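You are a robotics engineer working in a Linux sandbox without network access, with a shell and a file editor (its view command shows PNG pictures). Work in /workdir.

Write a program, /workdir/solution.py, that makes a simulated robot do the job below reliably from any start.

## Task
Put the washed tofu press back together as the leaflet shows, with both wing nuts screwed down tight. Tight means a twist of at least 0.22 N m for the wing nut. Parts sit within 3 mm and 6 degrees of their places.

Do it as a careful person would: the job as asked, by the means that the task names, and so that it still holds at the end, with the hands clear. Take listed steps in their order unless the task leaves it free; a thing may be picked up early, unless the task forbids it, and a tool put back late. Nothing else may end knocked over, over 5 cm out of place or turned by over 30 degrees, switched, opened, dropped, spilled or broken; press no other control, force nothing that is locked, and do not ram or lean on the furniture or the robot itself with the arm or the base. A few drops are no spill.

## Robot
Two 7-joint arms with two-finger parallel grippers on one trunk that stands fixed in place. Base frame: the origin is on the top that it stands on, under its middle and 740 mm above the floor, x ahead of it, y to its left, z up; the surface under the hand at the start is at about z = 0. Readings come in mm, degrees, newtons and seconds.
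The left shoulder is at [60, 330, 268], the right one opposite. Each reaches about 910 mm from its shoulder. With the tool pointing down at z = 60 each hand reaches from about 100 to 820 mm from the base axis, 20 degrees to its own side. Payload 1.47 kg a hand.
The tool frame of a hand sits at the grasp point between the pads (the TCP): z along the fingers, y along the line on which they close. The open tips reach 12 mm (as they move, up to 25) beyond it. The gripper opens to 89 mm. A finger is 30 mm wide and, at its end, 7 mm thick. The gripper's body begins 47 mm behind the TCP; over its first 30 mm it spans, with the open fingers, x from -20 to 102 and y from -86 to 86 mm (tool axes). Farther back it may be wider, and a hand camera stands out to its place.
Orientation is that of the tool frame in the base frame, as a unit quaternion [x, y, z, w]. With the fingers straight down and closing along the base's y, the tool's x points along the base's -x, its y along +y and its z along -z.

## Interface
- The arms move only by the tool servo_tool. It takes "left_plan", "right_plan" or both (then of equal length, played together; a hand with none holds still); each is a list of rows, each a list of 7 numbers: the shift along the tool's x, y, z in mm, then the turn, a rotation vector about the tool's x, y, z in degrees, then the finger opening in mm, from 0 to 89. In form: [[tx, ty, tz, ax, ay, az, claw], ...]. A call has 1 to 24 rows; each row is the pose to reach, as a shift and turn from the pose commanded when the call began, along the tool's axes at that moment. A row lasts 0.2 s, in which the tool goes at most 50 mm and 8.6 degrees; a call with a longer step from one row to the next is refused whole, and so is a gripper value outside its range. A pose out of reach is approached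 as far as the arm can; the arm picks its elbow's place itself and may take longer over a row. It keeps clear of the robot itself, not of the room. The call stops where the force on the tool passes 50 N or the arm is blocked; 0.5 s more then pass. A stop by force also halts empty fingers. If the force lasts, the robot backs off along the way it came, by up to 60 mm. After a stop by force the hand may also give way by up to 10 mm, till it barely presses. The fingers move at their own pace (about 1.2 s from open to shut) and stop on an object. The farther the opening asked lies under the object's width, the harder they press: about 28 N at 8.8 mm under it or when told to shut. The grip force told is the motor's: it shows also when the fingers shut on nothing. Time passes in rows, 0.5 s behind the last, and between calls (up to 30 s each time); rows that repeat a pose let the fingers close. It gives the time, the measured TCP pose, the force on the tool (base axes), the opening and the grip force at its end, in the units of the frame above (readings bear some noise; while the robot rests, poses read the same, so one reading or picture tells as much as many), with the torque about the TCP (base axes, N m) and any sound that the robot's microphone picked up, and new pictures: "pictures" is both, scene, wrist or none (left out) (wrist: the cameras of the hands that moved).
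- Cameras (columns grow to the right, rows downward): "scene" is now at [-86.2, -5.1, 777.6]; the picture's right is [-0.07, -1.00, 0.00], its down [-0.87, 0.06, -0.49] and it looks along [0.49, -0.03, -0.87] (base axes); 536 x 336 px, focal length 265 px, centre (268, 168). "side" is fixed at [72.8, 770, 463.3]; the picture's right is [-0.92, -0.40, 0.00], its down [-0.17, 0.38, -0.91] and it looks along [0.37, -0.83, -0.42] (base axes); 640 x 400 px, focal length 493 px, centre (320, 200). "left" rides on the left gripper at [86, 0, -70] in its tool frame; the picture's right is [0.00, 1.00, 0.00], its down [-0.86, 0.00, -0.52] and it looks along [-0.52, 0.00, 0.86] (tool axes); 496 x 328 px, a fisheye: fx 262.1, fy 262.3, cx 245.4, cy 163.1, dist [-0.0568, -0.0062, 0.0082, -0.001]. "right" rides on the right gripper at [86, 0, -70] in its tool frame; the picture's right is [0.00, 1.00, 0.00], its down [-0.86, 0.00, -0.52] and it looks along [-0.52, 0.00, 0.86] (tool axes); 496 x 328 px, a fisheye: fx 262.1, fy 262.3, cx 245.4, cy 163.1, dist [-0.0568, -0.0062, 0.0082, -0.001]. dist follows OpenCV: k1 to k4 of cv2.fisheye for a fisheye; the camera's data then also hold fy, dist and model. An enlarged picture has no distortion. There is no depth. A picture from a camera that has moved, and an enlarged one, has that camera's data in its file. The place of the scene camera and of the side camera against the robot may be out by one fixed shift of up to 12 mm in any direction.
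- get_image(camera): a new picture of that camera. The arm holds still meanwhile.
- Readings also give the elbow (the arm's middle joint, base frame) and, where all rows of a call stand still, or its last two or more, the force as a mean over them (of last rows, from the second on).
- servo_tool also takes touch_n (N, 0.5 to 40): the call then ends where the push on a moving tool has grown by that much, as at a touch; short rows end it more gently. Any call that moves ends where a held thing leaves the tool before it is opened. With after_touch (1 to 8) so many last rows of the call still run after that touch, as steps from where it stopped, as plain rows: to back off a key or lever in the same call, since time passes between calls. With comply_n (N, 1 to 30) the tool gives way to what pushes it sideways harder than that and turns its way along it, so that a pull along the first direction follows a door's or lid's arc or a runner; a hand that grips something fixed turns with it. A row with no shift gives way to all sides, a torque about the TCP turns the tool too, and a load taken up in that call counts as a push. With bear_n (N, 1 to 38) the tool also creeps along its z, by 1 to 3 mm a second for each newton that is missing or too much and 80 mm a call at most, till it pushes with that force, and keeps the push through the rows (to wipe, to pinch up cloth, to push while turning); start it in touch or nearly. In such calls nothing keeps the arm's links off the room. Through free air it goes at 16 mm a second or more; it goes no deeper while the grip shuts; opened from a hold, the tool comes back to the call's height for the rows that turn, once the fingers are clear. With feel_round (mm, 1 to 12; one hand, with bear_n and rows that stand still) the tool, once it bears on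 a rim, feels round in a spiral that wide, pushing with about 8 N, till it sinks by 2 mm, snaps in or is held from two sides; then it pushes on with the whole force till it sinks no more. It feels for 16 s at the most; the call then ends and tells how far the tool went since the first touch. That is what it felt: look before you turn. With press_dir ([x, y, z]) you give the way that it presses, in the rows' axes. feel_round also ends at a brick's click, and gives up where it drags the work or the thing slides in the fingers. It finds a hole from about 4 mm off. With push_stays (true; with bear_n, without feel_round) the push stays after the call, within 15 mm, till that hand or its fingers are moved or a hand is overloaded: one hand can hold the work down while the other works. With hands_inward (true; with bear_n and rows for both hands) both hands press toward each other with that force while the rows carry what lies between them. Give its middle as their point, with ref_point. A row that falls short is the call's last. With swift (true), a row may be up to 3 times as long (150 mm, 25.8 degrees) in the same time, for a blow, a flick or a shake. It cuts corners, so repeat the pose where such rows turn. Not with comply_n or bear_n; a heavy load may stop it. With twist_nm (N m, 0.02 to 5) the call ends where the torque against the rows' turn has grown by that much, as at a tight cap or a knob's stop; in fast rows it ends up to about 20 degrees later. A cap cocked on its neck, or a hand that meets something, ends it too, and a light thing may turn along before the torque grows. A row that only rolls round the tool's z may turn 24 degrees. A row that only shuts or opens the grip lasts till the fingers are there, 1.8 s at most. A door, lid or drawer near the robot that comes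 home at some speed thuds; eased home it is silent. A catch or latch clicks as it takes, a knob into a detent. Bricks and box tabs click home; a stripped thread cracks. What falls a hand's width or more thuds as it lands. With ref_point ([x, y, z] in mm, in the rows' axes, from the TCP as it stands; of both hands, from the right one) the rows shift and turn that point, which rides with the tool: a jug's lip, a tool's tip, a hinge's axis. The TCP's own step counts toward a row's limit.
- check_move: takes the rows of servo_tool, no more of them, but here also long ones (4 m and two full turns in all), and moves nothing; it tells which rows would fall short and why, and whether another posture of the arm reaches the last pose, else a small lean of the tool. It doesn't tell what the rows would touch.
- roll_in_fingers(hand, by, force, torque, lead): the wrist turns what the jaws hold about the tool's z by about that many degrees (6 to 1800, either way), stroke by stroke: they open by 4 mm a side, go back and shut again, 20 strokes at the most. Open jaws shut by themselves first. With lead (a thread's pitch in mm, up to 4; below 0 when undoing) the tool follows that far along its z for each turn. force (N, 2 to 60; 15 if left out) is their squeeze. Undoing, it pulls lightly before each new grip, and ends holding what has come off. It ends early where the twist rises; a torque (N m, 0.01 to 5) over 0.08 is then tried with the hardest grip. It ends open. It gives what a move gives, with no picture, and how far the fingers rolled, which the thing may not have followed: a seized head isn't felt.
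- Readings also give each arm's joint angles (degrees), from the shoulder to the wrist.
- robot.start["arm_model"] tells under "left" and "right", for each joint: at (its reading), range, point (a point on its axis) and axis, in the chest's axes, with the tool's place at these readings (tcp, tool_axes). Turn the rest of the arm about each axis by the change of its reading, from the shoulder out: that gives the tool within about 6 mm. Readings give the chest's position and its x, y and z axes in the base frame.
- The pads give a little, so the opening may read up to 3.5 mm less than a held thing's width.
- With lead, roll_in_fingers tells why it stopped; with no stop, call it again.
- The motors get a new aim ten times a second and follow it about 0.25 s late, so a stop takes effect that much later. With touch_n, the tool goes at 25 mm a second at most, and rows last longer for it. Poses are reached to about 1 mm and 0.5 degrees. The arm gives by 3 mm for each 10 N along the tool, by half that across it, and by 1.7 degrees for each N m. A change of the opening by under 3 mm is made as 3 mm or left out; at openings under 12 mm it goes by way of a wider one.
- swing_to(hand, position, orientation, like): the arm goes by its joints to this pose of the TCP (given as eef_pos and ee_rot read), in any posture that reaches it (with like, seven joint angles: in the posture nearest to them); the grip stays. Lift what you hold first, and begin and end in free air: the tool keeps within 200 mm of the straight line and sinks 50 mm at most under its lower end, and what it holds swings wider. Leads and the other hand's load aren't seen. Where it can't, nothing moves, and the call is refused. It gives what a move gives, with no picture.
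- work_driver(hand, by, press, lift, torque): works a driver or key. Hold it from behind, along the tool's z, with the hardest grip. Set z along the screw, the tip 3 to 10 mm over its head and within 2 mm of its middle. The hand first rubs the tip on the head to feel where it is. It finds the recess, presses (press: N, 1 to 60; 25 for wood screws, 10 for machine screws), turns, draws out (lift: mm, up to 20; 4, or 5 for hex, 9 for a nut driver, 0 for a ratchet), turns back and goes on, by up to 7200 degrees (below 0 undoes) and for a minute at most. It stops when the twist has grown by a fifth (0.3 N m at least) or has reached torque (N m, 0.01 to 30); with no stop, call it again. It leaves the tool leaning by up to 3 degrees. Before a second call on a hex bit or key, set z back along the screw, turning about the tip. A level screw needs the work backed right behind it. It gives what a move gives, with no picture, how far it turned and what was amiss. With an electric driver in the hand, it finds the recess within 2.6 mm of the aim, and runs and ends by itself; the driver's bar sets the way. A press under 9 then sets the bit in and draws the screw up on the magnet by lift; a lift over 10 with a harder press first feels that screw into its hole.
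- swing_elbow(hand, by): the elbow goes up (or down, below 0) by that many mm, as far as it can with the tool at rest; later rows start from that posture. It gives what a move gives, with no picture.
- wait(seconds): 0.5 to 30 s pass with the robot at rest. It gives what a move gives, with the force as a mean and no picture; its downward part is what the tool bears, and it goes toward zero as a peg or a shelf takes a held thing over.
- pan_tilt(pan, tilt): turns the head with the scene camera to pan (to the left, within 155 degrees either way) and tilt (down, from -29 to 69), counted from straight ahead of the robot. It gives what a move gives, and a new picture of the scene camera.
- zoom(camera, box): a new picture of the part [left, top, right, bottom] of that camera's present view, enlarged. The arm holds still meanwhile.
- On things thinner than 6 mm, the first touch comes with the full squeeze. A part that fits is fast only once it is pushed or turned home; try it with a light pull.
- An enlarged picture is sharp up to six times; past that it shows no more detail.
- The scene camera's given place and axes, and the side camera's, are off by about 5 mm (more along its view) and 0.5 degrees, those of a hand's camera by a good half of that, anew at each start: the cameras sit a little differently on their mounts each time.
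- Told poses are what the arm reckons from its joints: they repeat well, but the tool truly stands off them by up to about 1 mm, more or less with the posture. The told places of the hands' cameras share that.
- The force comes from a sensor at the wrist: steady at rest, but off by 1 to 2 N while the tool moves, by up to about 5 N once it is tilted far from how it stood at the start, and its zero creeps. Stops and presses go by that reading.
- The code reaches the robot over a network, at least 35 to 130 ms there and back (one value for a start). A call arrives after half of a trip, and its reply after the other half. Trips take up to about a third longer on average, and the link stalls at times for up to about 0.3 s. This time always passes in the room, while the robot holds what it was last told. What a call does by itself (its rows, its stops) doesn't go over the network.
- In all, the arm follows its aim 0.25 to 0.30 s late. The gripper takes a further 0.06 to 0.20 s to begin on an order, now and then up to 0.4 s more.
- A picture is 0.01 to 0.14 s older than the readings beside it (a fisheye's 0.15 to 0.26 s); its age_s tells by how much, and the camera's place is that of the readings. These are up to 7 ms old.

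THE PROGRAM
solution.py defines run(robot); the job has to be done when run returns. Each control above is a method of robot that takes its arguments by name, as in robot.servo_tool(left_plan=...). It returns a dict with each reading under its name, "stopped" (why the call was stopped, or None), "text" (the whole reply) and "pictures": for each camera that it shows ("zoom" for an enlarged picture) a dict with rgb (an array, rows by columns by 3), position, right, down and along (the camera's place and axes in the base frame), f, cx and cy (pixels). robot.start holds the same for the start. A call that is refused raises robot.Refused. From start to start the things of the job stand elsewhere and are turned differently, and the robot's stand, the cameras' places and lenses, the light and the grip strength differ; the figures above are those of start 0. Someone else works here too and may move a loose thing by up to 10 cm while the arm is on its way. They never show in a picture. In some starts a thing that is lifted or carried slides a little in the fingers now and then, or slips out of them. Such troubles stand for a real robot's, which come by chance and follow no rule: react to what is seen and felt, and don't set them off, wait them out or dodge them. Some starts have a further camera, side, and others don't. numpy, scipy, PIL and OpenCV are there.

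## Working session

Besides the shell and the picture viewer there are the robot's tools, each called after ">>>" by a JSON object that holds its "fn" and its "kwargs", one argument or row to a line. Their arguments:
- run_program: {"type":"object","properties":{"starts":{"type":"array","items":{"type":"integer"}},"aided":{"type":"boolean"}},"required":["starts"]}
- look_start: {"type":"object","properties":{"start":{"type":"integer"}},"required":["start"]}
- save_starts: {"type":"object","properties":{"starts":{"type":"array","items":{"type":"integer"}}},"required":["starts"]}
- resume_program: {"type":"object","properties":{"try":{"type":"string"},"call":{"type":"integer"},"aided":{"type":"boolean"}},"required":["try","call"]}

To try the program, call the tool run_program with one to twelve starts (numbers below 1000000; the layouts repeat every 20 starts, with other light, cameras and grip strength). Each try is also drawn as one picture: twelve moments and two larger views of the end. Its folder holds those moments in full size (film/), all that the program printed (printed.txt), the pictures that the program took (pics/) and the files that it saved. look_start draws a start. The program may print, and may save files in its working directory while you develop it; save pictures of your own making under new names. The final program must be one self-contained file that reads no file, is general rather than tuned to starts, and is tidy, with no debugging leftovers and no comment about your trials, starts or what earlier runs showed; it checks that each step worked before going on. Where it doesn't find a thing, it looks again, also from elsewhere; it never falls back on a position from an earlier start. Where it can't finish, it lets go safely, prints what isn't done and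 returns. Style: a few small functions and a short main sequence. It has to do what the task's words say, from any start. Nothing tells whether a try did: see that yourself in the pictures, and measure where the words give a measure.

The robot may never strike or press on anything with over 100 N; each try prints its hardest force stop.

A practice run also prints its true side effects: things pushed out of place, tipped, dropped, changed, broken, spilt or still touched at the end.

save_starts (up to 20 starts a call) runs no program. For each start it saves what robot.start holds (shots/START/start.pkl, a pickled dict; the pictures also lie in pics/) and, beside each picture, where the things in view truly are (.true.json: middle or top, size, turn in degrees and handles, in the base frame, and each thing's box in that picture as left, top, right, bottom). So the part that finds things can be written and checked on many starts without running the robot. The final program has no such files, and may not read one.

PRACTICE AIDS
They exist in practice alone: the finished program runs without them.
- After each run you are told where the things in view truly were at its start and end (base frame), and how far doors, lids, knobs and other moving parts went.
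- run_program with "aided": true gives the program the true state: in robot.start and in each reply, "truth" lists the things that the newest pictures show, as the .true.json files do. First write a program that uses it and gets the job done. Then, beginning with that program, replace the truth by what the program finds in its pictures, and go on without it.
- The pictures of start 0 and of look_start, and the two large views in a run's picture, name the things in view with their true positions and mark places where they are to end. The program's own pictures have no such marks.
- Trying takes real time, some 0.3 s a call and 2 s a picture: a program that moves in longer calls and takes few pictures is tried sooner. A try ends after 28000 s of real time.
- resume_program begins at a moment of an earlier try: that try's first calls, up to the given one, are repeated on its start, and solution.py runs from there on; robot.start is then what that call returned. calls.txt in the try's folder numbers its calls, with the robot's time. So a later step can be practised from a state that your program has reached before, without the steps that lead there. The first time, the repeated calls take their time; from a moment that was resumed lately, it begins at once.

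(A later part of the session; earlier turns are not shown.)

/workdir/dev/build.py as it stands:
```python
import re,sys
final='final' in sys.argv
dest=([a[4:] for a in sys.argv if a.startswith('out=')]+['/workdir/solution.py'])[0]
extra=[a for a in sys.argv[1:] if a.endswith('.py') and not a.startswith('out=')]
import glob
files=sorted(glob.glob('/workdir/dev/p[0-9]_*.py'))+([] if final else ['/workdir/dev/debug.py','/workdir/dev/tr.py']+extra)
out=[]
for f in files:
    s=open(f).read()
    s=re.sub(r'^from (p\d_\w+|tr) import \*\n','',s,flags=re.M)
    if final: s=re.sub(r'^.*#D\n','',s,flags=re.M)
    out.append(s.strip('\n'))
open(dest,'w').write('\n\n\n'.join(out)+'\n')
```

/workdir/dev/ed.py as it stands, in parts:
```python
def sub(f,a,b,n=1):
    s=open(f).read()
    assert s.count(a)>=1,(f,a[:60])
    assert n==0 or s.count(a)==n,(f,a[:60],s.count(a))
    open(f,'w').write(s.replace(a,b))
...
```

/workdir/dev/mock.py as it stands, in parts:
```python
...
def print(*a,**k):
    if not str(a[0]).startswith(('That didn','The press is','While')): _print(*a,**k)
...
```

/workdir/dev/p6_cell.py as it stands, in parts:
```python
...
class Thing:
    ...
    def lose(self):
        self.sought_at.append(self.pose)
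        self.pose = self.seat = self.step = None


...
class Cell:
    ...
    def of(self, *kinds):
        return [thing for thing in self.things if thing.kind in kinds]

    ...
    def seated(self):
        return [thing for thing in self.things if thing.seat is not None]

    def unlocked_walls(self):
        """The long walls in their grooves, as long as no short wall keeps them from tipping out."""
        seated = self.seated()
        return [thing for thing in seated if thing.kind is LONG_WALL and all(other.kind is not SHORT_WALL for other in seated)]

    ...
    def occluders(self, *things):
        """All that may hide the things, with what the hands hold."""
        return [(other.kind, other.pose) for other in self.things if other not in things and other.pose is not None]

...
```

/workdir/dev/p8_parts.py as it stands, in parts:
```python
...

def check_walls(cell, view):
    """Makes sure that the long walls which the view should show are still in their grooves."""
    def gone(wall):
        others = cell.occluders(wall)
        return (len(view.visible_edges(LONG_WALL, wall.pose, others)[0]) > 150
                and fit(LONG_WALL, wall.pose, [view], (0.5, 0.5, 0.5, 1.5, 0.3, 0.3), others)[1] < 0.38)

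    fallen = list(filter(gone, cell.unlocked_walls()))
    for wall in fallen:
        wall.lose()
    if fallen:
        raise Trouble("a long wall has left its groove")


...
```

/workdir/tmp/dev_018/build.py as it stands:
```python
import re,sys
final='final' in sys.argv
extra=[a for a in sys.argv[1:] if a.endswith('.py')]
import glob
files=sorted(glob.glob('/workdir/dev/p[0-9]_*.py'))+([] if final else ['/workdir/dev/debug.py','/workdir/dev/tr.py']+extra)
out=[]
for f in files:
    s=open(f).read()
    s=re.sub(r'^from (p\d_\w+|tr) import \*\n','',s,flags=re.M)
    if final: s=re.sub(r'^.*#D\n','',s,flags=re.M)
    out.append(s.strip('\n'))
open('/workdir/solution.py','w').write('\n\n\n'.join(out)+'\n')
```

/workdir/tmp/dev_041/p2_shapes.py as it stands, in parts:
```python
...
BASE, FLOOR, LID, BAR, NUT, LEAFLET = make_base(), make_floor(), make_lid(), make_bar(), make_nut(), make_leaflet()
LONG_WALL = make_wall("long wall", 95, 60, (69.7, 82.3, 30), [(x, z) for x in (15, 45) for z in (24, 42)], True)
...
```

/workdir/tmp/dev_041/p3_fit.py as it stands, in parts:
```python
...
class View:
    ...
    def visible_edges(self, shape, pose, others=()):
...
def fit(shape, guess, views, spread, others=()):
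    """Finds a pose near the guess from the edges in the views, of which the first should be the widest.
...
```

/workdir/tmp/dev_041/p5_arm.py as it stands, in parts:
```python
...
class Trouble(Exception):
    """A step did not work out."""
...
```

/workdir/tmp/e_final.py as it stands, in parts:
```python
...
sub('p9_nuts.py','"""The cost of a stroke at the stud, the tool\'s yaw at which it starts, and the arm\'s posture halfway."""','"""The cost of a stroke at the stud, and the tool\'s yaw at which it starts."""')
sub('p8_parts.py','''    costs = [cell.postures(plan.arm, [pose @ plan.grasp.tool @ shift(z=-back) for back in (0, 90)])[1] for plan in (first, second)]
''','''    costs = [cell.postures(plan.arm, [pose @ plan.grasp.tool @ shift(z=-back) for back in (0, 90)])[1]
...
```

```bash
cd /workdir/dev; cat ed.py; python3 - <<'EOF'
from ed import *
sub('p8_parts.py','''def check_walls(cell, view):
    """Makes sure that the long walls which the view should show are still in their grooves."""
    def gone(wall):
        others = cell.occluders(wall)
        return (len(view.visible_edges(LONG_WALL, wall.pose, others)[0]) > 150
                and fit(LONG_WALL, wall.pose, [view], (0.5, 0.5, 0.5, 1.5, 0.3, 0.3), others)[1] < 0.38)

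    fallen = list(filter(gone, cell.unlocked_walls()))
    for wall in fallen:
        wall.lose()
    if fallen:
        raise Trouble("a long wall has left its groove")
''','''def check_seated(cell, view):
    """Until the lid is on, makes sure that the parts which the view should show are still in their seats."""
    def gone(thing):
        others = cell.occluders(thing)
        return (len(view.visible_edges(thing.kind, thing.pose, others)[0]) > 80
                and fit(thing.kind, thing.pose, [view], (0.5, 0.5, 0.5, 1.5, 0.3, 0.3), others)[1] < 0.38)

    missing = list(filter(gone, cell.seated())) if cell.of(LID)[0].seat is None else []
    for thing in missing:
        thing.lose()
    if missing:
        raise Trouble(f"the {missing[0].kind.name} has left its seat")
''')
sub('p8_parts.py','        check_walls(cell, view)\n','        check_seated(cell, view)\n')
EOF
grep -n "check_seated" p*.py; sed -n 1,235p p7_look.py
```

```text
def sub(f,a,b,n=1):
    s=open(f).read()
    assert s.count(a)>=1,(f,a[:60])
    assert n==0 or s.count(a)==n,(f,a[:60],s.count(a))
    open(f,'w').write(s.replace(a,b))
def redo(f,name,new):
    """replace def/method `name` by new text"""
    import re
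    s=open(f).read()
    m=re.search(r'^( *)def %s\(.*\n(?:(?:\1 +.*|)\n)*'%name,s,re.M); assert m,(f,name)
    old=m.group(0); tail=old[len(old.rstrip('\n')):]
    open(f,'w').write(s.replace(old,new.strip('\n')+tail if new.strip() else ''))
p8_parts.py:307:def check_seated(cell, view):
p8_parts.py:330:        check_seated(cell, view)
from p6_cell import *
# ---------------------------------------------------------------- looking

TABLE = ((20, -600), (620, 600))
LOOKOUTS = ((270, 370), (310, -360), (330, 0), (130, 170), (130, -170), (480, 330), (480, -330), (150, 480), (150, -480))


def surest(sightings):
    return max(sightings, key=lambda sighting: sighting.merit)


def square(middle, half):
    return middle[:2] - half, middle[:2] + half


def outward(arm, point):
    return np.degrees(np.arctan2(*(point[1::-1] - arm.shoulder[1::-1])))


def face(cell, arm, point, distance, slants):
    """Aims the hand's camera at the point with the first of these swivels and leans that works, if any does."""
    for swivel, lean in slants:
        eye = pointing_down(0, 0, 0, outward(arm, point) + swivel, lean) @ MOUNT
        eye[:3, 3] = point - distance * eye[:3, 2]
        if clearance(apply(eye @ inv(MOUNT), cell.carried(arm)), cell.obstacles(), 30) > 25:
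            try:
                cell.travel(arm, eye @ inv(MOUNT))
                return True
            except NoWay:
                pass
    return False


def face_anyhow(cell, point, distance, first_swivel=0):
    """Gives the arm that then looks at the point, or None."""
    slants = [(first_swivel + swivel, lean) for swivel in (0, 50, -50, 110, -110) for lean in (0, 20, 35)]
    arms = [cell.holder()] if cell.holder() else sorted(cell.arms, key=lambda arm: norm(arm.aim[:3, 3] - point))
    return next((arm for arm in arms if face(cell, arm, point, distance, slants)), None)


def overview(cell):
    """The table as the head sees it, joined from enlarged tiles."""
    for arm in cell.arms:
        cell.park(arm)
    whole = View(cell.robot.pan_tilt(pan=0, tilt=62)["pictures"]["scene"])
    volume = box_corners((-20, 900), (-640, 660), (0, 60))
    pixels = np.clip(whole.project(volume), 0, whole.shown.shape[::-1])
    xs, ys = (np.linspace(low, high, count).tolist() for low, high, count in zip(pixels.min(0), pixels.max(0), (5, 4)))
    blockers = cell.arms[0].blockers + [item for arm in cell.arms for item in cell.parked[arm]]
    tiles = [cell.robot.zoom(camera="scene", box=[xs[i], ys[j], xs[i + 1], ys[j + 1]])["pictures"]["zoom"]
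             for i in range(4) for j in range(3)]
    view = overhead([View(tile, blockers=blockers) for tile in tiles], volume, 0.9)
    view.pose = cell.head_correction @ view.pose
    return view


def lookout(cell, spot, swivel=0):
    """The surroundings of the spot as a hand sees them from high up, or None."""
    point = np.array([*spot[:2], 0.0])
    arm = face_anyhow(cell, point, 440, swivel)
    if arm is None:
        return None
    camera = arm.pose @ MOUNT
    tiles = [arm.look(apply(camera, 400 * box_corners((0, 0.72 * x), (-0.1, y), [1])), settle=(x, y) == (-1, -0.8))
             for x in SIDES for y in (-0.8, 0.6)]
    return overhead(tiles, box_corners(*zip(*square(point, 330)), (0, 70)), 0.9)


def adopt(thing, sighting):
    """Takes the sighting for true, unless it is doubtful or the thing has often been sought there in vain."""
    merit, pose = sighting
    note("locate", thing.kind.name, merit, *([] if pose is None else [pose[:3, 3], yaw_of(pose), tilt_of(pose)]))  #D
    if merit > thing.kind.least_merit and sum(gap_between(pose, earlier)[0] < 15 for earlier in thing.sought_at) < 3:
        thing.pose = pose


def pick_out(cell, things, view, area, askew=False):
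    """Notes the poses of those unknown things that the view shows."""
    for thing in things:
        if thing.pose is None:
            adopt(thing, locate(thing.kind, view, area, cell.occluders(thing), askew))
    dump("pick_out", view, cell.around())  #D


def trace(cell, thing, view):
    """Looks for a lost part straight below where it was, and leaning or lying on other things round there."""
    last, others = thing.sought_at[-1], cell.occluders(thing)
    lowest = apply(last, thing.kind.corners)[:, 2].min()
    sightings = [examine(thing.kind, raised(last, -fall), view, (3, 3, 5, 4, 4, 3), others) for fall in np.arange(0, lowest, 10)]
    sightings = [sighting for sighting in sightings if plausible(thing.kind, sighting.pose, view, others)]
    adopt(thing, surest(sightings + [locate(thing.kind, view, square(last[:3, 3], 150), others, True)]))
    dump("trace", view, cell.around())  #D


def seek(cell, thing):
    """Looks for the thing from several sides where it was last, then with the head, then from further places."""
    last = [pose[:2, 3] for pose in thing.sought_at[-1:]]
    spots = sorted(np.array(LOOKOUTS), key=lambda spot: sum(norm(spot - place) for place in last))
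    looks = [(place, swivel) for place in last for swivel in (0, 100, -100)]
    for count, (spot, swivel) in enumerate(looks + [(None, 0)] + [(spot, swivel) for swivel in (0, 90) for spot in spots]):
        view = lookout(cell, spot, swivel) if spot is not None else None if cell.holder() else overview(cell)
        if view is not None:
            pick_out(cell, [thing], view, TABLE if spot is None else square(spot, 250))
            if thing.pose is None and thing.kind in PARTS and count < len(looks):
                trace(cell, thing, view)
            elif thing.kind in PARTS and swivel:
                pick_out(cell, [thing], view, square(spot, 150), True)
        if thing.pose is not None:
            return
    del thing.sought_at[:-1]
    raise Trouble(f"the {thing.kind.name} is nowhere to be seen")


def refind(cell, arm, thing):
    """Looks at the thing from where the hand is; it is lost if it doesn't show there."""
    kind, others = thing.kind, cell.occluders(thing)
    view = arm.look(apply(thing.pose, kind.middle + box_corners(*zip(-kind.extent - 6, kind.extent + 6))))
    guesses = [thing.pose @ turn("z", roll) for roll in ((0, -20, 20, -38, 38) if kind is NUT else (0,))]
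    spread = (2, 2, 2, 6, 6, 6) if kind is NUT else (4, 4, 4, 4, 4, 3)
    best = surest(examine(kind, guess, view, spread, others) for guess in guesses)
    if best.merit < SURE:
        best = surest([best, locate(kind, view, square(thing.middle, 50), others)])
    dump("refind", view, [(kind, best.pose)], kind.name, best.merit, untwist(inv(thing.pose) @ best.pose), others=others)  #D
    if best.merit > LIKELY:
        thing.pose = best.pose
    else:
        thing.lose()


def press_shape(cell):
    """The base and all that sits on it, as one shape."""
    whole = Kind("press", least_merit=LIKELY)
    whole.rods, whole.twins = BASE.rods, [np.eye(4)]
    for kind, seat in [(BASE, np.eye(4))] + [(thing.kind, thing.seat) for thing in cell.seated()]:
        whole.include(kind, seat)
    return whole


def seek_base(cell, arm):
    before = cell.base.pose
    press = Thing(press_shape(cell), before)
    press.lose()
    arm.line(raised(arm.aim, max(0, OVER_STUDS + 20 - apply(arm.aim, cell.carried(arm))[:, 2].min())))
    cell.set_base(None)
    try:
        seek(cell, press)
        pose = min((press.pose @ twin for twin in BASE.twins), key=lambda twin: gap_between(twin, before)[1])
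        before = upright(*pose[:2, 3], 0, yaw_of(pose))
    finally:
        cell.set_base(before)


def measure_base(cell, arm, view):
    """Corrects the base's pose from the view, unless it is hidden; where it has been moved, finds it anew and tells so."""
    before, others = cell.base.pose, cell.occluders(cell.base)
    if len(view.visible_edges(BASE, before, others)[0]) < 25:
        return True
    pose, share, _ = fit(BASE, before, [view], (1.5, 1.5, 0.7, 0.2, 0.2, 0.7), others)
    if share < LIKELY:
        farther, more, _ = fit(BASE, before, [view], (6, 6, 1, 0.3, 0.3, 3), others)
        pose, share = (farther, more) if more > share + 0.12 else (pose, share)
    dump("base", view, [(BASE, pose)], share, untwist(inv(before) @ pose), others=others)  #D
    if share > 0.42:
        cell.set_base(pose)
    elif fit(press_shape(cell), before, [view], (1, 1, 0.5, 0.2, 0.2, 0.5), cell.occluders(cell.base, *cell.seated()))[1] < 0.42:
        seek_base(cell, arm)
        return False
    return True


def calibrate(cell, arm):
    """Finds how the hand's camera sits on its mount, from views of the base from several sides."""
    base, sightings, spread = cell.base, [], (9, 9, 6, 1, 1, 2)
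    for slants in (((-110, 0), (-90, 10), (-130, 20)), ((0, 20), (30, 30), (-30, 30)),
                   ((110, 0), (90, 10), (130, 20)), ((0, -15), (40, -15), (-40, -15), (0, 0))):
        if face(cell, arm, base.pose[:3, 3], 310, slants):
            view = arm.look(base.outline)
            guess = fit(BASE, base.pose, [view], spread, cell.occluders(base))[0]
            pose, share, information = fit(BASE, guess, [view], spread, cell.occluders(base))
            dump("cal", view, [(BASE, pose)], share)  #D
            if share < LIKELY:
                seek_base(cell, arm)
                raise Trouble("the base was not where it had been")
            sightings.append((view.told, inv(view.pose) @ pose, information))

    def stand(x):
        return upright(*base.pose[:2, 3], 0, yaw_of(base.pose)) @ upright(*x[6:8], 0, x[8])

    def misfits(x):
        rows = [x[:6] / (3, 3, 5, 0.3, 0.3, 0.3)]
        for told, seen, information in sightings:
            doubt = np.linalg.cholesky(inv(information) + np.diag(np.repeat([0.15, 0.03], 3) ** 2))
            rows.append(np.linalg.solve(doubt, untwist(inv(stand(x)) @ told @ twist(x[:6]) @ seen)))
        return np.concatenate(rows)

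    best = least_squares(misfits, np.zeros(9))
    note("calibrated", arm.name, best.x, best.cost)  #D
    if len(sightings) < 3 or best.cost > 400:
        raise Trouble(f"the {arm.name} camera's views of the base don't agree")
    arm.correction, base.pose = twist(best.x[:6]), stand(best.x)


def align_head(cell, view):
    """Shifts the head's camera so that the base shows where the hands found it."""
    pose, share, _ = fit(BASE, cell.base.pose, [view], (9, 9, 12, 0.7, 0.7, 2))
    for _ in range(2 if share > SURE else 0):
        correction = shift(*(cell.base.pose - pose)[:3, 3])
        view.pose, cell.head_correction = correction @ view.pose, correction @ cell.head_correction
        pose = fit(BASE, correction @ pose, [view], (4, 4, 12, 0.7, 0.7, 1))[0]
    note("head", share, cell.head_correction[:3, 3])  #D


def find_boards(cell, view):
    """A board is told by the walls that stand in its cleats."""
    for kind, wall_kind, slots in ((FIRST_BOARD, LONG_WALL, (shift(0, 15, 8), shift(0, 95, 8))),
                                   (SECOND_BOARD, SHORT_WALL, (upright(-95, -65, 8, 90), upright(-30, -65, 8, 90)))):
        (board,) = cell.of(kind)
        walls = [upright(*wall.pose[:2, 3], 8, yaw_of(wall.pose)) for wall in cell.of(wall_kind) if wall.pose is not None]
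        guesses = [wall @ twin @ inv(slot) for wall in walls for twin in wall_kind.twins for slot in slots]
        if board.pose is None and guesses:
            merit, pose = surest(examine(kind, guess, view, (5, 5, 1, 0.3, 0.3, 1.5), cell.occluders(board)) for guess in guesses)
            note("board", merit, pose[:3, 3], yaw_of(pose))  #D
            board.pose = upright(*pose[:2, 3], 0, yaw_of(pose)) if merit > LIKELY else None


def sharpen(cell, view):
    """Improves the poses of the loose things that the view shows well."""
    for thing in cell.of(*PARTS, *BOARDS):
        if thing.pose is not None:
            flat = thing.kind in BOARDS
            merit, pose = examine(thing.kind, thing.pose, view, (3, 3, 0.3, 0.1, 0.1, 1) if flat else (3, 3, 3, 3, 3, 2),
                                  cell.occluders(thing))
            if merit > SURE:
                note("sharpen", thing.kind.name, merit, apply(pose, thing.kind.middle) - thing.middle)  #D
                thing.pose = pose
```

```bash
cd /workdir; ls -t tmp/t2*.py dev/t*.py | head -3; cat $(ls -t tmp/t2*.py dev/t*.py | head -1)
```

```text
tmp/t28.py
tmp/t26.py
tmp/t27.py
exec(open('/workdir/tmp/t21.py').read().split("if __name__")[0])
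import re,glob,os
rows=[]
for d in sorted(glob.glob('/workdir/runs/03[02]_*')):
    run=os.path.basename(d); L=open(d+'/log.txt').read().splitlines()
    for i,l in enumerate(L):
        m=re.match(r'#(\d+) base ([\d.]+)',l)
        if m:
            v,items,others=load(run,int(m.group(1)))
            n=len(v.visible_edges(BASE,items[0][1],others)[0])
            if n<130 or float(m.group(2))<0.5: rows.append((n,float(m.group(2)),run[-2:],m.group(1),'HOLD' if 'hold' in L[i-1] else '', 'SEEK' if L[i+1].startswith('locate press') else ''))
rows=[r for r in rows if not (r[2]=='52' and int(r[3])>25)]
print(len(rows))
for r in sorted(rows)[:70]: print(*r,end=' | ')
print(); print([r for r in rows if r[-1]])
```

```bash
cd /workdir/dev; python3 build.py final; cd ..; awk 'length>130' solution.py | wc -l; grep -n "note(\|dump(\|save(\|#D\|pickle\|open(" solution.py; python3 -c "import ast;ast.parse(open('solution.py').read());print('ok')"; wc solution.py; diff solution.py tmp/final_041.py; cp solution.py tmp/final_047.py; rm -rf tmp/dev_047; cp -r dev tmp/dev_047
```

```text
0
ok
  2313  13864 112832 solution.py
1044,1048d1043
<     def unlocked_walls(self):
<         """The long walls in their grooves, as long as no short wall keeps them from tipping out."""
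<         seated = self.seated()
<         return [thing for thing in seated if thing.kind is LONG_WALL and all(other.kind is not SHORT_WALL for other in seated)]
< 
1840,1853d1834
< def check_seated(cell, view):
<     """Until the lid is on, makes sure that the parts which the view should show are still in their seats."""
<     def gone(thing):
<         others = cell.occluders(thing)
<         return (len(view.visible_edges(thing.kind, thing.pose, others)[0]) > 80
<                 and fit(thing.kind, thing.pose, [view], (0.5, 0.5, 0.5, 1.5, 0.3, 0.3), others)[1] < 0.38)
< 
<     missing = list(filter(gone, cell.seated())) if cell.of(LID)[0].seat is None else []
<     for thing in missing:
<         thing.lose()
<     if missing:
<         raise Trouble(f"the {missing[0].kind.name} has left its seat")
< 
< 
1863d1843
<         check_seated(cell, view)
2235,2236c2215,2217
<     for wall in cell.unlocked_walls() if lost else ():
<         wall.seat = wall.step = None
---
>     if lost and all(thing.kind is not SHORT_WALL for thing in cell.seated()):
>         for wall in cell.of(LONG_WALL):
>             wall.seat = wall.step = None
```

>>> {"fn": "run_program", "kwargs": {
  "starts": [103,104,106,107,108,109,110,111,112,113,114,115],
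  "aided": false
}}

```text
start 103: the program ran to its end; ended at 1410 s after 1090 calls; force stops 0; side effects: none; picture: runs/047_start103/film.png
truly, at the start (base frame, mm): tofu press base middle [300.0, 59.0, 68.0], turned -79.0 degrees; slotted floor middle [263.0, 462.0, 22.0], turned -112.0 degrees; long side wall middle [378.0, 391.0, 38.0], turned -90.0 degrees; short end wall middle [239.0, -184.0, 36.0], turned 10.0 degrees; long side wall middle [458.0, 392.0, 38.0], turned -90.0 degrees; short end wall middle [251.0, -248.0, 36.0], turned 10.0 degrees; pressing lid middle [370.0, -313.0, 41.0], turned -80.0 degrees; cross bar middle [430.0, -246.0, 24.0], turned -80.0 degrees; wing nut middle [254.0, 324.0, 17.0], turned -38.0 degrees; wing nut middle [262.0, -322.0, 17.0], turned 121.0 degrees; tofu press leaflet middle [631.0, 51.0, 133.0], turned -90.0 degrees; first tofu press board middle [363.0, 391.0, 9.0], turned -90.0 degrees
truly, at the end (base frame, mm): tofu press base middle [301.0, 61.0, 68.0], turned -79.0 degrees; slotted floor middle [301.0, 61.0, 30.0], turned -79.0 degrees; long side wall middle [337.0, 67.0, 49.0], turned -79.0 degrees; short end wall middle [315.0, -14.0, 52.0], turned 11.0 degrees; long side wall middle [265.0, 53.0, 49.0], turned -79.0 degrees; short end wall middle [286.0, 135.0, 52.0], turned 11.0 degrees; pressing lid middle [301.0, 61.0, 69.0], turned 101.0 degrees; cross bar middle [301.0, 61.0, 110.0], turned -79.0 degrees; wing nut middle [281.0, 163.0, 129.0], turned 56.0 degrees; wing nut middle [321.0, -42.0, 129.0], turned 28.0 degrees
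That didn't work: the short wall slipped out.
That didn't work: the wing nut slipped out.
The press is together and both wing nuts are tight.

start 104: the program ran to its end; ended at 1278 s after 998 calls; force stops 0; side effects: none; picture: runs/047_start104/film.png
truly, at the start (base frame, mm): tofu press base middle [246.0, 120.0, 68.0], turned -3.0 degrees; slotted floor middle [172.0, 516.0, 17.0], turned -175.0 degrees; long side wall middle [326.0, 417.0, 38.0], turned -89.0 degrees; short end wall middle [213.0, -127.0, 36.0], turned 12.0 degrees; long side wall middle [406.0, 418.0, 38.0], turned -89.0 degrees; short end wall middle [226.0, -191.0, 36.0], turned 12.0 degrees; pressing lid middle [302.0, -236.0, 41.0], turned 20.0 degrees; cross bar middle [405.0, -185.0, 24.0], turned -78.0 degrees; wing nut middle [192.0, 292.0, 17.0], turned 78.0 degrees; wing nut middle [238.0, -325.0, 17.0], turned 58.0 degrees; tofu press leaflet middle [582.0, 116.0, 133.0], turned -92.0 degrees; first tofu press board middle [311.0, 416.0, 9.0], turned -89.0 degrees; second tofu press board middle [296.0, -207.0, 9.0], turned -78.0 degrees
truly, at the end (base frame, mm): tofu press base middle [244.0, 121.0, 68.0], turned -3.0 degrees; slotted floor middle [245.0, 121.0, 30.0], turned 177.0 degrees; long side wall middle [247.0, 158.0, 49.0], turned 177.0 degrees; short end wall middle [320.0, 117.0, 52.0], turned -93.0 degrees; long side wall middle [243.0, 84.0, 49.0], turned 177.0 degrees; short end wall middle [169.0, 125.0, 52.0], turned -93.0 degrees; pressing lid middle [245.0, 121.0, 69.0], turned -3.0 degrees; cross bar middle [244.0, 122.0, 110.0], turned -3.0 degrees; wing nut middle [348.0, 116.0, 129.0], turned 41.0 degrees; wing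 nut middle [141.0, 126.0, 129.0], turned -128.0 degrees
The press is together and both wing nuts are tight.

start 106: the program ran to its end; ended at 4027 s after 2860 calls; force stops 0; side effects: none; picture: runs/047_start106/film.png
truly, at the start (base frame, mm): tofu press base middle [277.0, 52.0, 68.0], turned 156.0 degrees; slotted floor middle [223.0, 389.0, 17.0], turned 43.0 degrees; long side wall middle [368.0, 348.0, 38.0], turned -93.0 degrees; short end wall middle [281.0, -126.0, 36.0], turned -3.0 degrees; long side wall middle [448.0, 343.0, 38.0], turned -93.0 degrees; short end wall middle [277.0, -191.0, 36.0], turned -3.0 degrees; pressing lid middle [353.0, -346.0, 41.0], turned -101.0 degrees; cross bar middle [452.0, -232.0, 24.0], turned -93.0 degrees; wing nut middle [174.0, 276.0, 9.0], turned -161.0 degrees; wing nut middle [241.0, -335.0, 17.0], turned -145.0 degrees; first tofu press board middle [353.0, 349.0, 9.0], turned -93.0 degrees; tofu press leaflet middle [623.0, 61.0, 133.0], turned -90.0 degrees; second tofu press board middle [340.0, -225.0, 9.0], turned -93.0 degrees
truly, at the end (base frame, mm): tofu press base middle [277.0, 53.0, 68.0], turned 156.0 degrees; slotted floor middle [278.0, 52.0, 30.0], turned -24.0 degrees; long side wall middle [292.0, 86.0, 49.0], turned -24.0 degrees; short end wall middle [347.0, 21.0, 52.0], turned 66.0 degrees; long side wall middle [262.0, 18.0, 49.0], turned 156.0 degrees; short end wall middle [208.0, 83.0, 52.0], turned -114.0 degrees; pressing lid middle [278.0, 53.0, 69.0], turned -24.0 degrees; cross bar middle [278.0, 53.0, 110.0], turned -24.0 degrees; wing nut middle [372.0, 10.0, 129.0], turned 111.0 degrees; wing nut middle [182.0, 95.0, 129.0],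 turned -163.0 degrees
That didn't work: the cross bar slipped out.
That didn't work: the cross bar slipped out.
That didn't work: the wing nut slipped out.
That didn't work: the wing nut slipped out.
That didn't work: the wing nut slipped out.
The press is together and both wing nuts are tight.

start 107: the program ran to its end; ended at 1448 s after 1003 calls; force stops 0; side effects: none; picture: runs/047_start107/film.png
truly, at the start (base frame, mm): tofu press base middle [359.0, -56.0, 68.0], turned -1.0 degrees; slotted floor middle [271.0, 262.0, 21.0], turned -93.0 degrees; long side wall middle [339.0, 220.0, 38.0], turned -99.0 degrees; short end wall middle [275.0, -239.0, 36.0], turned 4.0 degrees; long side wall middle [418.0, 208.0, 38.0], turned -99.0 degrees; short end wall middle [279.0, -303.0, 36.0], turned 4.0 degrees; pressing lid middle [390.0, -381.0, 41.0], turned -86.0 degrees; cross bar middle [458.0, -321.0, 24.0], turned -86.0 degrees; wing nut middle [91.0, 145.0, 9.0], turned 155.0 degrees; wing nut middle [255.0, -431.0, 17.0], turned -91.0 degrees; first tofu press board middle [324.0, 223.0, 9.0], turned -99.0 degrees; second tofu press board middle [346.0, -329.0, 9.0], turned -86.0 degrees; tofu press leaflet middle [620.0, -40.0, 133.0], turned -90.0 degrees
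truly, at the end (base frame, mm): tofu press base middle [352.0, -56.0, 68.0], turned -1.0 degrees; slotted floor middle [353.0, -56.0, 30.0], turned -1.0 degrees; long side wall middle [352.0, -93.0, 49.0], turned 179.0 degrees; short end wall middle [428.0, -57.0, 52.0], turned -91.0 degrees; long side wall middle [353.0, -19.0, 49.0], turned 179.0 degrees; short end wall middle [277.0, -54.0, 52.0], turned 89.0 degrees; pressing lid middle [353.0, -55.0, 69.0], turned 179.0 degrees; cross bar middle [353.0, -56.0, 110.0], turned 179.0 degrees; wing nut middle [456.0, -57.0, 129.0], turned 36.0 degrees; wing nut middle [248.0, -55.0, 129.0], turned -27.0 degrees
The press is together and both wing nuts are tight.

start 108: the program ran to its end; ended at 1272 s after 1008 calls; force stops 0; side effects: none; picture: runs/047_start108/film.png
truly, at the start (base frame, mm): tofu press base middle [270.0, 38.0, 68.0], turned 165.0 degrees; slotted floor middle [285.0, 273.0, 23.0], turned -116.0 degrees; long side wall middle [371.0, 326.0, 38.0], turned -85.0 degrees; short end wall middle [289.0, -154.0, 36.0], turned 2.0 degrees; long side wall middle [451.0, 332.0, 38.0], turned -85.0 degrees; short end wall middle [292.0, -219.0, 36.0], turned 2.0 degrees; pressing lid middle [406.0, -230.0, 41.0], turned 93.0 degrees; cross bar middle [477.0, -234.0, 24.0], turned 91.0 degrees; wing nut middle [209.0, 431.0, 17.0], turned -86.0 degrees; wing nut middle [302.0, -265.0, 17.0], turned -33.0 degrees; tofu press leaflet middle [626.0, 60.0, 133.0], turned -90.0 degrees; first tofu press board middle [356.0, 324.0, 9.0], turned -85.0 degrees
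truly, at the end (base frame, mm): tofu press base middle [267.0, 31.0, 68.0], turned 160.0 degrees; slotted floor middle [267.0, 32.0, 30.0], turned 160.0 degrees; long side wall middle [279.0, 66.0, 49.0], turned -19.0 degrees; short end wall middle [339.0, 6.0, 52.0], turned -110.0 degrees; long side wall middle [255.0, -4.0, 49.0], turned 160.0 degrees; short end wall middle [195.0, 56.0, 52.0], turned -110.0 degrees; pressing lid middle [268.0, 32.0, 69.0], turned 161.0 degrees; cross bar middle [268.0, 32.0, 110.0], turned 160.0 degrees; wing nut middle [170.0, 66.0, 129.0], turned 63.0 degrees; wing nut middle [365.0, -4.0, 129.0], turned 136.0 degrees
The press is together and both wing nuts are tight.

start 109: the program ran to its end; ended at 1294 s after 996 calls; force stops 0; side effects: none; picture: runs/047_start109/film.png
truly, at the start (base frame, mm): tofu press base middle [256.0, 57.0, 68.0], turned 104.0 degrees; slotted floor middle [254.0, 307.0, 21.0], turned 61.0 degrees; long side wall middle [367.0, 382.0, 38.0], turned -85.0 degrees; short end wall middle [284.0, -157.0, 36.0], turned 3.0 degrees; long side wall middle [447.0, 389.0, 38.0], turned -85.0 degrees; short end wall middle [287.0, -222.0, 36.0], turned 3.0 degrees; pressing lid middle [363.0, -374.0, 41.0], turned -70.0 degrees; cross bar middle [466.0, -242.0, 24.0], turned -87.0 degrees; wing nut middle [213.0, 402.0, 17.0], turned 100.0 degrees; wing nut middle [150.0, -141.0, 9.0], turned -81.0 degrees; tofu press leaflet middle [619.0, 89.0, 133.0], turned -90.0 degrees; first tofu press board middle [352.0, 381.0, 9.0], turned -85.0 degrees; second tofu press board middle [354.0, -248.0, 9.0], turned -87.0 degrees
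truly, at the end (base frame, mm): tofu press base middle [262.0, 11.0, 68.0], turned 93.0 degrees; slotted floor middle [262.0, 11.0, 30.0], turned -87.0 degrees; long side wall middle [299.0, 12.0, 49.0], turned 93.0 degrees; short end wall middle [266.0, -65.0, 52.0], turned 3.0 degrees; long side wall middle [225.0, 9.0, 49.0], turned -87.0 degrees; short end wall middle [258.0, 86.0, 52.0], turned 3.0 degrees; pressing lid middle [262.0, 11.0, 69.0], turned 93.0 degrees; cross bar middle [262.0, 11.0, 110.0], turned -87.0 degrees; wing nut middle [257.0, 115.0, 129.0], turned 51.0 degrees; wing nut middle [267.0, -93.0, 129.0], turned 17.0 degrees
That didn't work: the base has been moved.
The press is together and both wing nuts are tight.

start 110: the program ran to its end; ended at 1479 s after 1073 calls; force stops 0; side effects: none; picture: runs/047_start110/film.png
truly, at the start (base frame, mm): tofu press base middle [308.0, 66.0, 68.0], turned -119.0 degrees; slotted floor middle [207.0, 443.0, 22.0], turned 27.0 degrees; long side wall middle [324.0, 364.0, 38.0], turned -88.0 degrees; short end wall middle [244.0, -167.0, 36.0], turned -12.0 degrees; long side wall middle [404.0, 367.0, 38.0], turned -88.0 degrees; short end wall middle [230.0, -230.0, 36.0], turned -12.0 degrees; pressing lid middle [314.0, -336.0, 41.0], turned -102.0 degrees; cross bar middle [397.0, -297.0, 24.0], turned -102.0 degrees; wing nut middle [254.0, 290.0, 17.0], turned -45.0 degrees; wing nut middle [199.0, -274.0, 17.0], turned -159.0 degrees; tofu press leaflet middle [576.0, 80.0, 133.0], turned -92.0 degrees; first tofu press board middle [309.0, 364.0, 9.0], turned -88.0 degrees; second tofu press board middle [287.0, -273.0, 9.0], turned -102.0 degrees
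truly, at the end (base frame, mm): tofu press base middle [307.0, 67.0, 68.0], turned -119.0 degrees; slotted floor middle [307.0, 67.0, 30.0], turned -119.0 degrees; long side wall middle [340.0, 50.0, 49.0], turned 61.0 degrees; short end wall middle [270.0, 1.0, 52.0], turned 151.0 degrees; long side wall middle [275.0, 85.0, 49.0], turned -119.0 degrees; short end wall middle [344.0, 134.0, 52.0], turned -29.0 degrees; pressing lid middle [307.0, 66.0, 69.0], turned 61.0 degrees; cross bar middle [308.0, 68.0, 110.0], turned -119.0 degrees; wing nut middle [357.0, 158.0, 129.0], turned 65.0 degrees; wing nut middle [257.0, -24.0, 129.0], turned 23.0 degrees
The press is together and both wing nuts are tight.

start 111: the program ran to its end; ended at 1713 s after 1317 calls; force stops 0; side effects: none; picture: runs/047_start111/film.png
truly, at the start (base frame, mm): tofu press base middle [345.0, 61.0, 68.0], turned -98.0 degrees; slotted floor middle [219.0, 465.0, 17.0], turned -163.0 degrees; long side wall middle [371.0, 395.0, 38.0], turned -89.0 degrees; short end wall middle [295.0, -140.0, 36.0], turned 0.0 degrees; long side wall middle [451.0, 397.0, 38.0], turned -89.0 degrees; short end wall middle [295.0, -205.0, 36.0], turned 0.0 degrees; pressing lid middle [416.0, -338.0, 41.0], turned -38.0 degrees; cross bar middle [474.0, -137.0, 21.0], turned 99.0 degrees; wing nut middle [201.0, 331.0, 8.0], turned -120.0 degrees; wing nut middle [283.0, -359.0, 17.0], turned 124.0 degrees; tofu press leaflet middle [635.0, 60.0, 133.0], turned -90.0 degrees; first tofu press board middle [356.0, 395.0, 9.0], turned -89.0 degrees; second tofu press board middle [360.0, -235.0, 9.0], turned -90.0 degrees
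truly, at the end (base frame, mm): tofu press base middle [340.0, 33.0, 68.0], turned -97.0 degrees; slotted floor middle [341.0, 33.0, 30.0], turned 83.0 degrees; long side wall middle [377.0, 28.0, 49.0], turned -97.0 degrees; short end wall middle [330.0, -43.0, 52.0], turned -7.0 degrees; long side wall middle [303.0, 37.0, 49.0], turned -98.0 degrees; short end wall middle [350.0, 108.0, 52.0], turned -7.0 degrees; pressing lid middle [340.0, 33.0, 69.0], turned 82.0 degrees; cross bar middle [341.0, 33.0, 110.0], turned 82.0 degrees; wing nut middle [354.0, 136.0, 129.0], turned -122.0 degrees; wing nut middle [327.0, -70.0, 129.0], turned -103.0 degrees
That didn't work: the wing nut slipped out.
The press is together and both wing nuts are tight.

start 112: the program ran to its end; ended at 1315 s after 1051 calls; force stops 0; side effects: none; picture: runs/047_start112/film.png
truly, at the start (base frame, mm): tofu press base middle [388.0, -44.0, 68.0], turned -87.0 degrees; slotted floor middle [272.0, 392.0, 16.0], turned -107.0 degrees; long side wall middle [383.0, 254.0, 38.0], turned -91.0 degrees; short end wall middle [276.0, -257.0, 36.0], turned 1.0 degrees; long side wall middle [463.0, 253.0, 38.0], turned -91.0 degrees; short end wall middle [278.0, -322.0, 36.0], turned 1.0 degrees; pressing lid middle [385.0, -404.0, 41.0], turned -89.0 degrees; cross bar middle [455.0, -347.0, 24.0], turned -89.0 degrees; wing nut middle [163.0, 175.0, 9.0], turned 179.0 degrees; wing nut middle [246.0, -473.0, 17.0], turned -43.0 degrees; first tofu press board middle [368.0, 254.0, 9.0], turned -91.0 degrees; tofu press leaflet middle [635.0, -40.0, 133.0], turned -90.0 degrees; second tofu press board middle [343.0, -350.0, 9.0], turned -89.0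 degrees
truly, at the end (base frame, mm): tofu press base middle [388.0, -38.0, 68.0], turned -87.0 degrees; slotted floor middle [389.0, -38.0, 30.0], turned -87.0 degrees; long side wall middle [351.0, -40.0, 49.0], turned -87.0 degrees; short end wall middle [391.0, -114.0, 52.0], turned 3.0 degrees; long side wall middle [425.0, -37.0, 49.0], turned -87.0 degrees; short end wall middle [384.0, 38.0, 52.0], turned 3.0 degrees; pressing lid middle [388.0, -38.0, 69.0], turned -87.0 degrees; cross bar middle [389.0, -37.0, 110.0], turned -87.0 degrees; wing nut middle [383.0, 66.0, 129.0], turned -19.0 degrees; wing nut middle [393.0, -142.0, 129.0], turned -88.0 degrees
The press is together and both wing nuts are tight.

start 113: the program ran to its end; ended at 1390 s after 1066 calls; force stops 0; side effects: none; picture: runs/047_start113/film.png
truly, at the start (base frame, mm): tofu press base middle [373.0, -41.0, 68.0], turned -134.0 degrees; slotted floor middle [239.0, 220.0, 17.0], turned -113.0 degrees; long side wall middle [386.0, 260.0, 38.0], turned -89.0 degrees; short end wall middle [301.0, -253.0, 36.0], turned -4.0 degrees; long side wall middle [466.0, 261.0, 38.0], turned -89.0 degrees; short end wall middle [296.0, -318.0, 36.0], turned -4.0 degrees; pressing lid middle [397.0, -475.0, 41.0], turned 90.0 degrees; cross bar middle [509.0, -345.0, 16.0], turned -21.0 degrees; wing nut middle [119.0, 221.0, 9.0], turned 101.0 degrees; wing nut middle [237.0, -474.0, 17.0], turned -72.0 degrees; tofu press leaflet middle [635.0, -40.0, 133.0], turned -90.0 degrees; second tofu press board middle [359.0, -353.0, 9.0], turned -94.0 degrees; first tofu press board middle [371.0, 260.0, 9.0], turned -89.0 degrees
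truly, at the end (base frame, mm): tofu press base middle [372.0, -41.0, 68.0], turned -135.0 degrees; slotted floor middle [372.0, -41.0, 30.0], turned -134.0 degrees; long side wall middle [399.0, -67.0, 49.0], turned -135.0 degrees; short end wall middle [319.0, -95.0, 52.0], turned -44.0 degrees; long side wall middle [346.0, -15.0, 49.0], turned -135.0 degrees; short end wall middle [426.0, 13.0, 52.0], turned 136.0 degrees; pressing lid middle [373.0, -40.0, 69.0], turned -135.0 degrees; cross bar middle [373.0, -41.0, 110.0], turned 45.0 degrees; wing nut middle [445.0, 33.0, 129.0], turned 57.0 degrees; wing nut middle [299.0, -115.0, 129.0], turned -58.0 degrees
That didn't work: the cross bar slipped out.
The press is together and both wing nuts are tight.

start 114: the program ran to its end; ended at 1404 s after 1011 calls; force stops 0; side effects: none; picture: runs/047_start114/film.png
truly, at the start (base frame, mm): tofu press base middle [305.0, 1.0, 68.0], turned -170.0 degrees; slotted floor middle [297.0, 433.0, 17.0], turned -138.0 degrees; long side wall middle [389.0, 312.0, 38.0], turned -91.0 degrees; short end wall middle [302.0, -145.0, 36.0], turned 0.0 degrees; long side wall middle [469.0, 311.0, 38.0], turned -91.0 degrees; short end wall middle [301.0, -210.0, 36.0], turned 0.0 degrees; pressing lid middle [406.0, -295.0, 41.0], turned -90.0 degrees; cross bar middle [478.0, -241.0, 24.0], turned -90.0 degrees; wing nut middle [181.0, 275.0, 9.0], turned 83.0 degrees; wing nut middle [250.0, -301.0, 17.0], turned -107.0 degrees; first tofu press board middle [374.0, 312.0, 9.0], turned -91.0 degrees; tofu press leaflet middle [637.0, 19.0, 133.0], turned -90.0 degrees; second tofu press board middle [366.0, -240.0, 9.0], turned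 -90.0 degrees
truly, at the end (base frame, mm): tofu press base middle [303.0, 3.0, 68.0], turned -171.0 degrees; slotted floor middle [303.0, 3.0, 30.0], turned -171.0 degrees; long side wall middle [309.0, -33.0, 49.0], turned -171.0 degrees; short end wall middle [228.0, -9.0, 52.0], turned 99.0 degrees; long side wall middle [297.0, 40.0, 49.0], turned -171.0 degrees; short end wall middle [378.0, 15.0, 52.0], turned -81.0 degrees; pressing lid middle [303.0, 3.0, 69.0], turned -171.0 degrees; cross bar middle [303.0, 3.0, 110.0], turned 9.0 degrees; wing nut middle [406.0, 20.0, 129.0], turned 47.0 degrees; wing nut middle [200.0, -13.0, 129.0], turned 157.0 degrees
That didn't work: the wing nut slipped out.
The press is together and both wing nuts are tight.

start 115: the program ran to its end; ended at 1428 s after 1102 calls; force stops 0; side effects: none; picture: runs/047_start115/film.png
truly, at the start (base frame, mm): tofu press base middle [345.0, 108.0, 68.0], turned -161.0 degrees; slotted floor middle [224.0, 529.0, 16.0], turned 172.0 degrees; long side wall middle [372.0, 435.0, 38.0], turned -101.0 degrees; short end wall middle [279.0, -110.0, 36.0], turned -7.0 degrees; long side wall middle [450.0, 419.0, 38.0], turned -101.0 degrees; short end wall middle [271.0, -175.0, 36.0], turned -7.0 degrees; pressing lid middle [365.0, -272.0, 41.0], turned -97.0 degrees; cross bar middle [443.0, -226.0, 24.0], turned -97.0 degrees; wing nut middle [166.0, 322.0, 9.0], turned 28.0 degrees; wing nut middle [252.0, -287.0, 17.0], turned 151.0 degrees; tofu press leaflet middle [604.0, 39.0, 133.0], turned -90.0 degrees; first tofu press board middle [357.0, 438.0, 9.0], turned -101.0 degrees; second tofu press board middle [332.0, -212.0, 9.0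], turned -97.0 degrees
truly, at the end (base frame, mm): tofu press base middle [343.0, 110.0, 68.0], turned -161.0 degrees; slotted floor middle [344.0, 110.0, 30.0], turned -161.0 degrees; long side wall middle [332.0, 145.0, 49.0], turned -161.0 degrees; short end wall middle [271.0, 86.0, 52.0], turned 109.0 degrees; long side wall middle [355.0, 75.0, 49.0], turned -161.0 degrees; short end wall middle [415.0, 134.0, 52.0], turned -71.0 degrees; pressing lid middle [344.0, 110.0, 69.0], turned -161.0 degrees; cross bar middle [343.0, 109.0, 110.0], turned -161.0 degrees; wing nut middle [245.0, 76.0, 129.0], turned 26.0 degrees; wing nut middle [442.0, 143.0, 129.0], turned -108.0 degrees
That didn't work: the short wall slipped out.
That didn't work: the short wall slipped out.
The press is together and both wing nuts are tight.
```

```bash
cd /workdir; cmp solution.py tmp/final_047.py && echo same; ls runs/047_start106 runs/047_start106/film; for s in 103 104 106 107 108 109 110 111 112 113 114 115; do echo "== $s"; cat runs/047_start$s/printed.txt; done; head -5 runs/047_start106/calls.txt
```

```text
same
runs/047_start106:
calls.txt
film
film.png
pics
printed.txt
solution.py

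runs/047_start106/film:
00_0s.png
01_102s.png
02_217s.png
03_420s.png
04_802s.png
05_1102s.png
06_1375s.png
07_1915s.png
08_2633s.png
09_3143s.png
10_3628s.png
11_4027s.png
== 103
That didn't work: the short wall slipped out.
That didn't work: the wing nut slipped out.
The press is together and both wing nuts are tight.
== 104
The press is together and both wing nuts are tight.
== 106
That didn't work: the cross bar slipped out.
That didn't work: the cross bar slipped out.
That didn't work: the wing nut slipped out.
That didn't work: the wing nut slipped out.
That didn't work: the wing nut slipped out.
The press is together and both wing nuts are tight.
== 107
The press is together and both wing nuts are tight.
== 108
The press is together and both wing nuts are tight.
== 109
That didn't work: the base has been moved.
The press is together and both wing nuts are tight.
== 110
The press is together and both wing nuts are tight.
== 111
That didn't work: the wing nut slipped out.
The press is together and both wing nuts are tight.
== 112
The press is together and both wing nuts are tight.
== 113
That didn't work: the cross bar slipped out.
The press is together and both wing nuts are tight.
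== 114
That didn't work: the wing nut slipped out.
The press is together and both wing nuts are tight.
== 115
That didn't work: the short wall slipped out.
That didn't work: the short wall slipped out.
The press is together and both wing nuts are tight.
1 4.8 s swing_to
2 8.1 s swing_to
3 9.2 s pan_tilt
4 9.3 s zoom
5 9.3 s zoom
```

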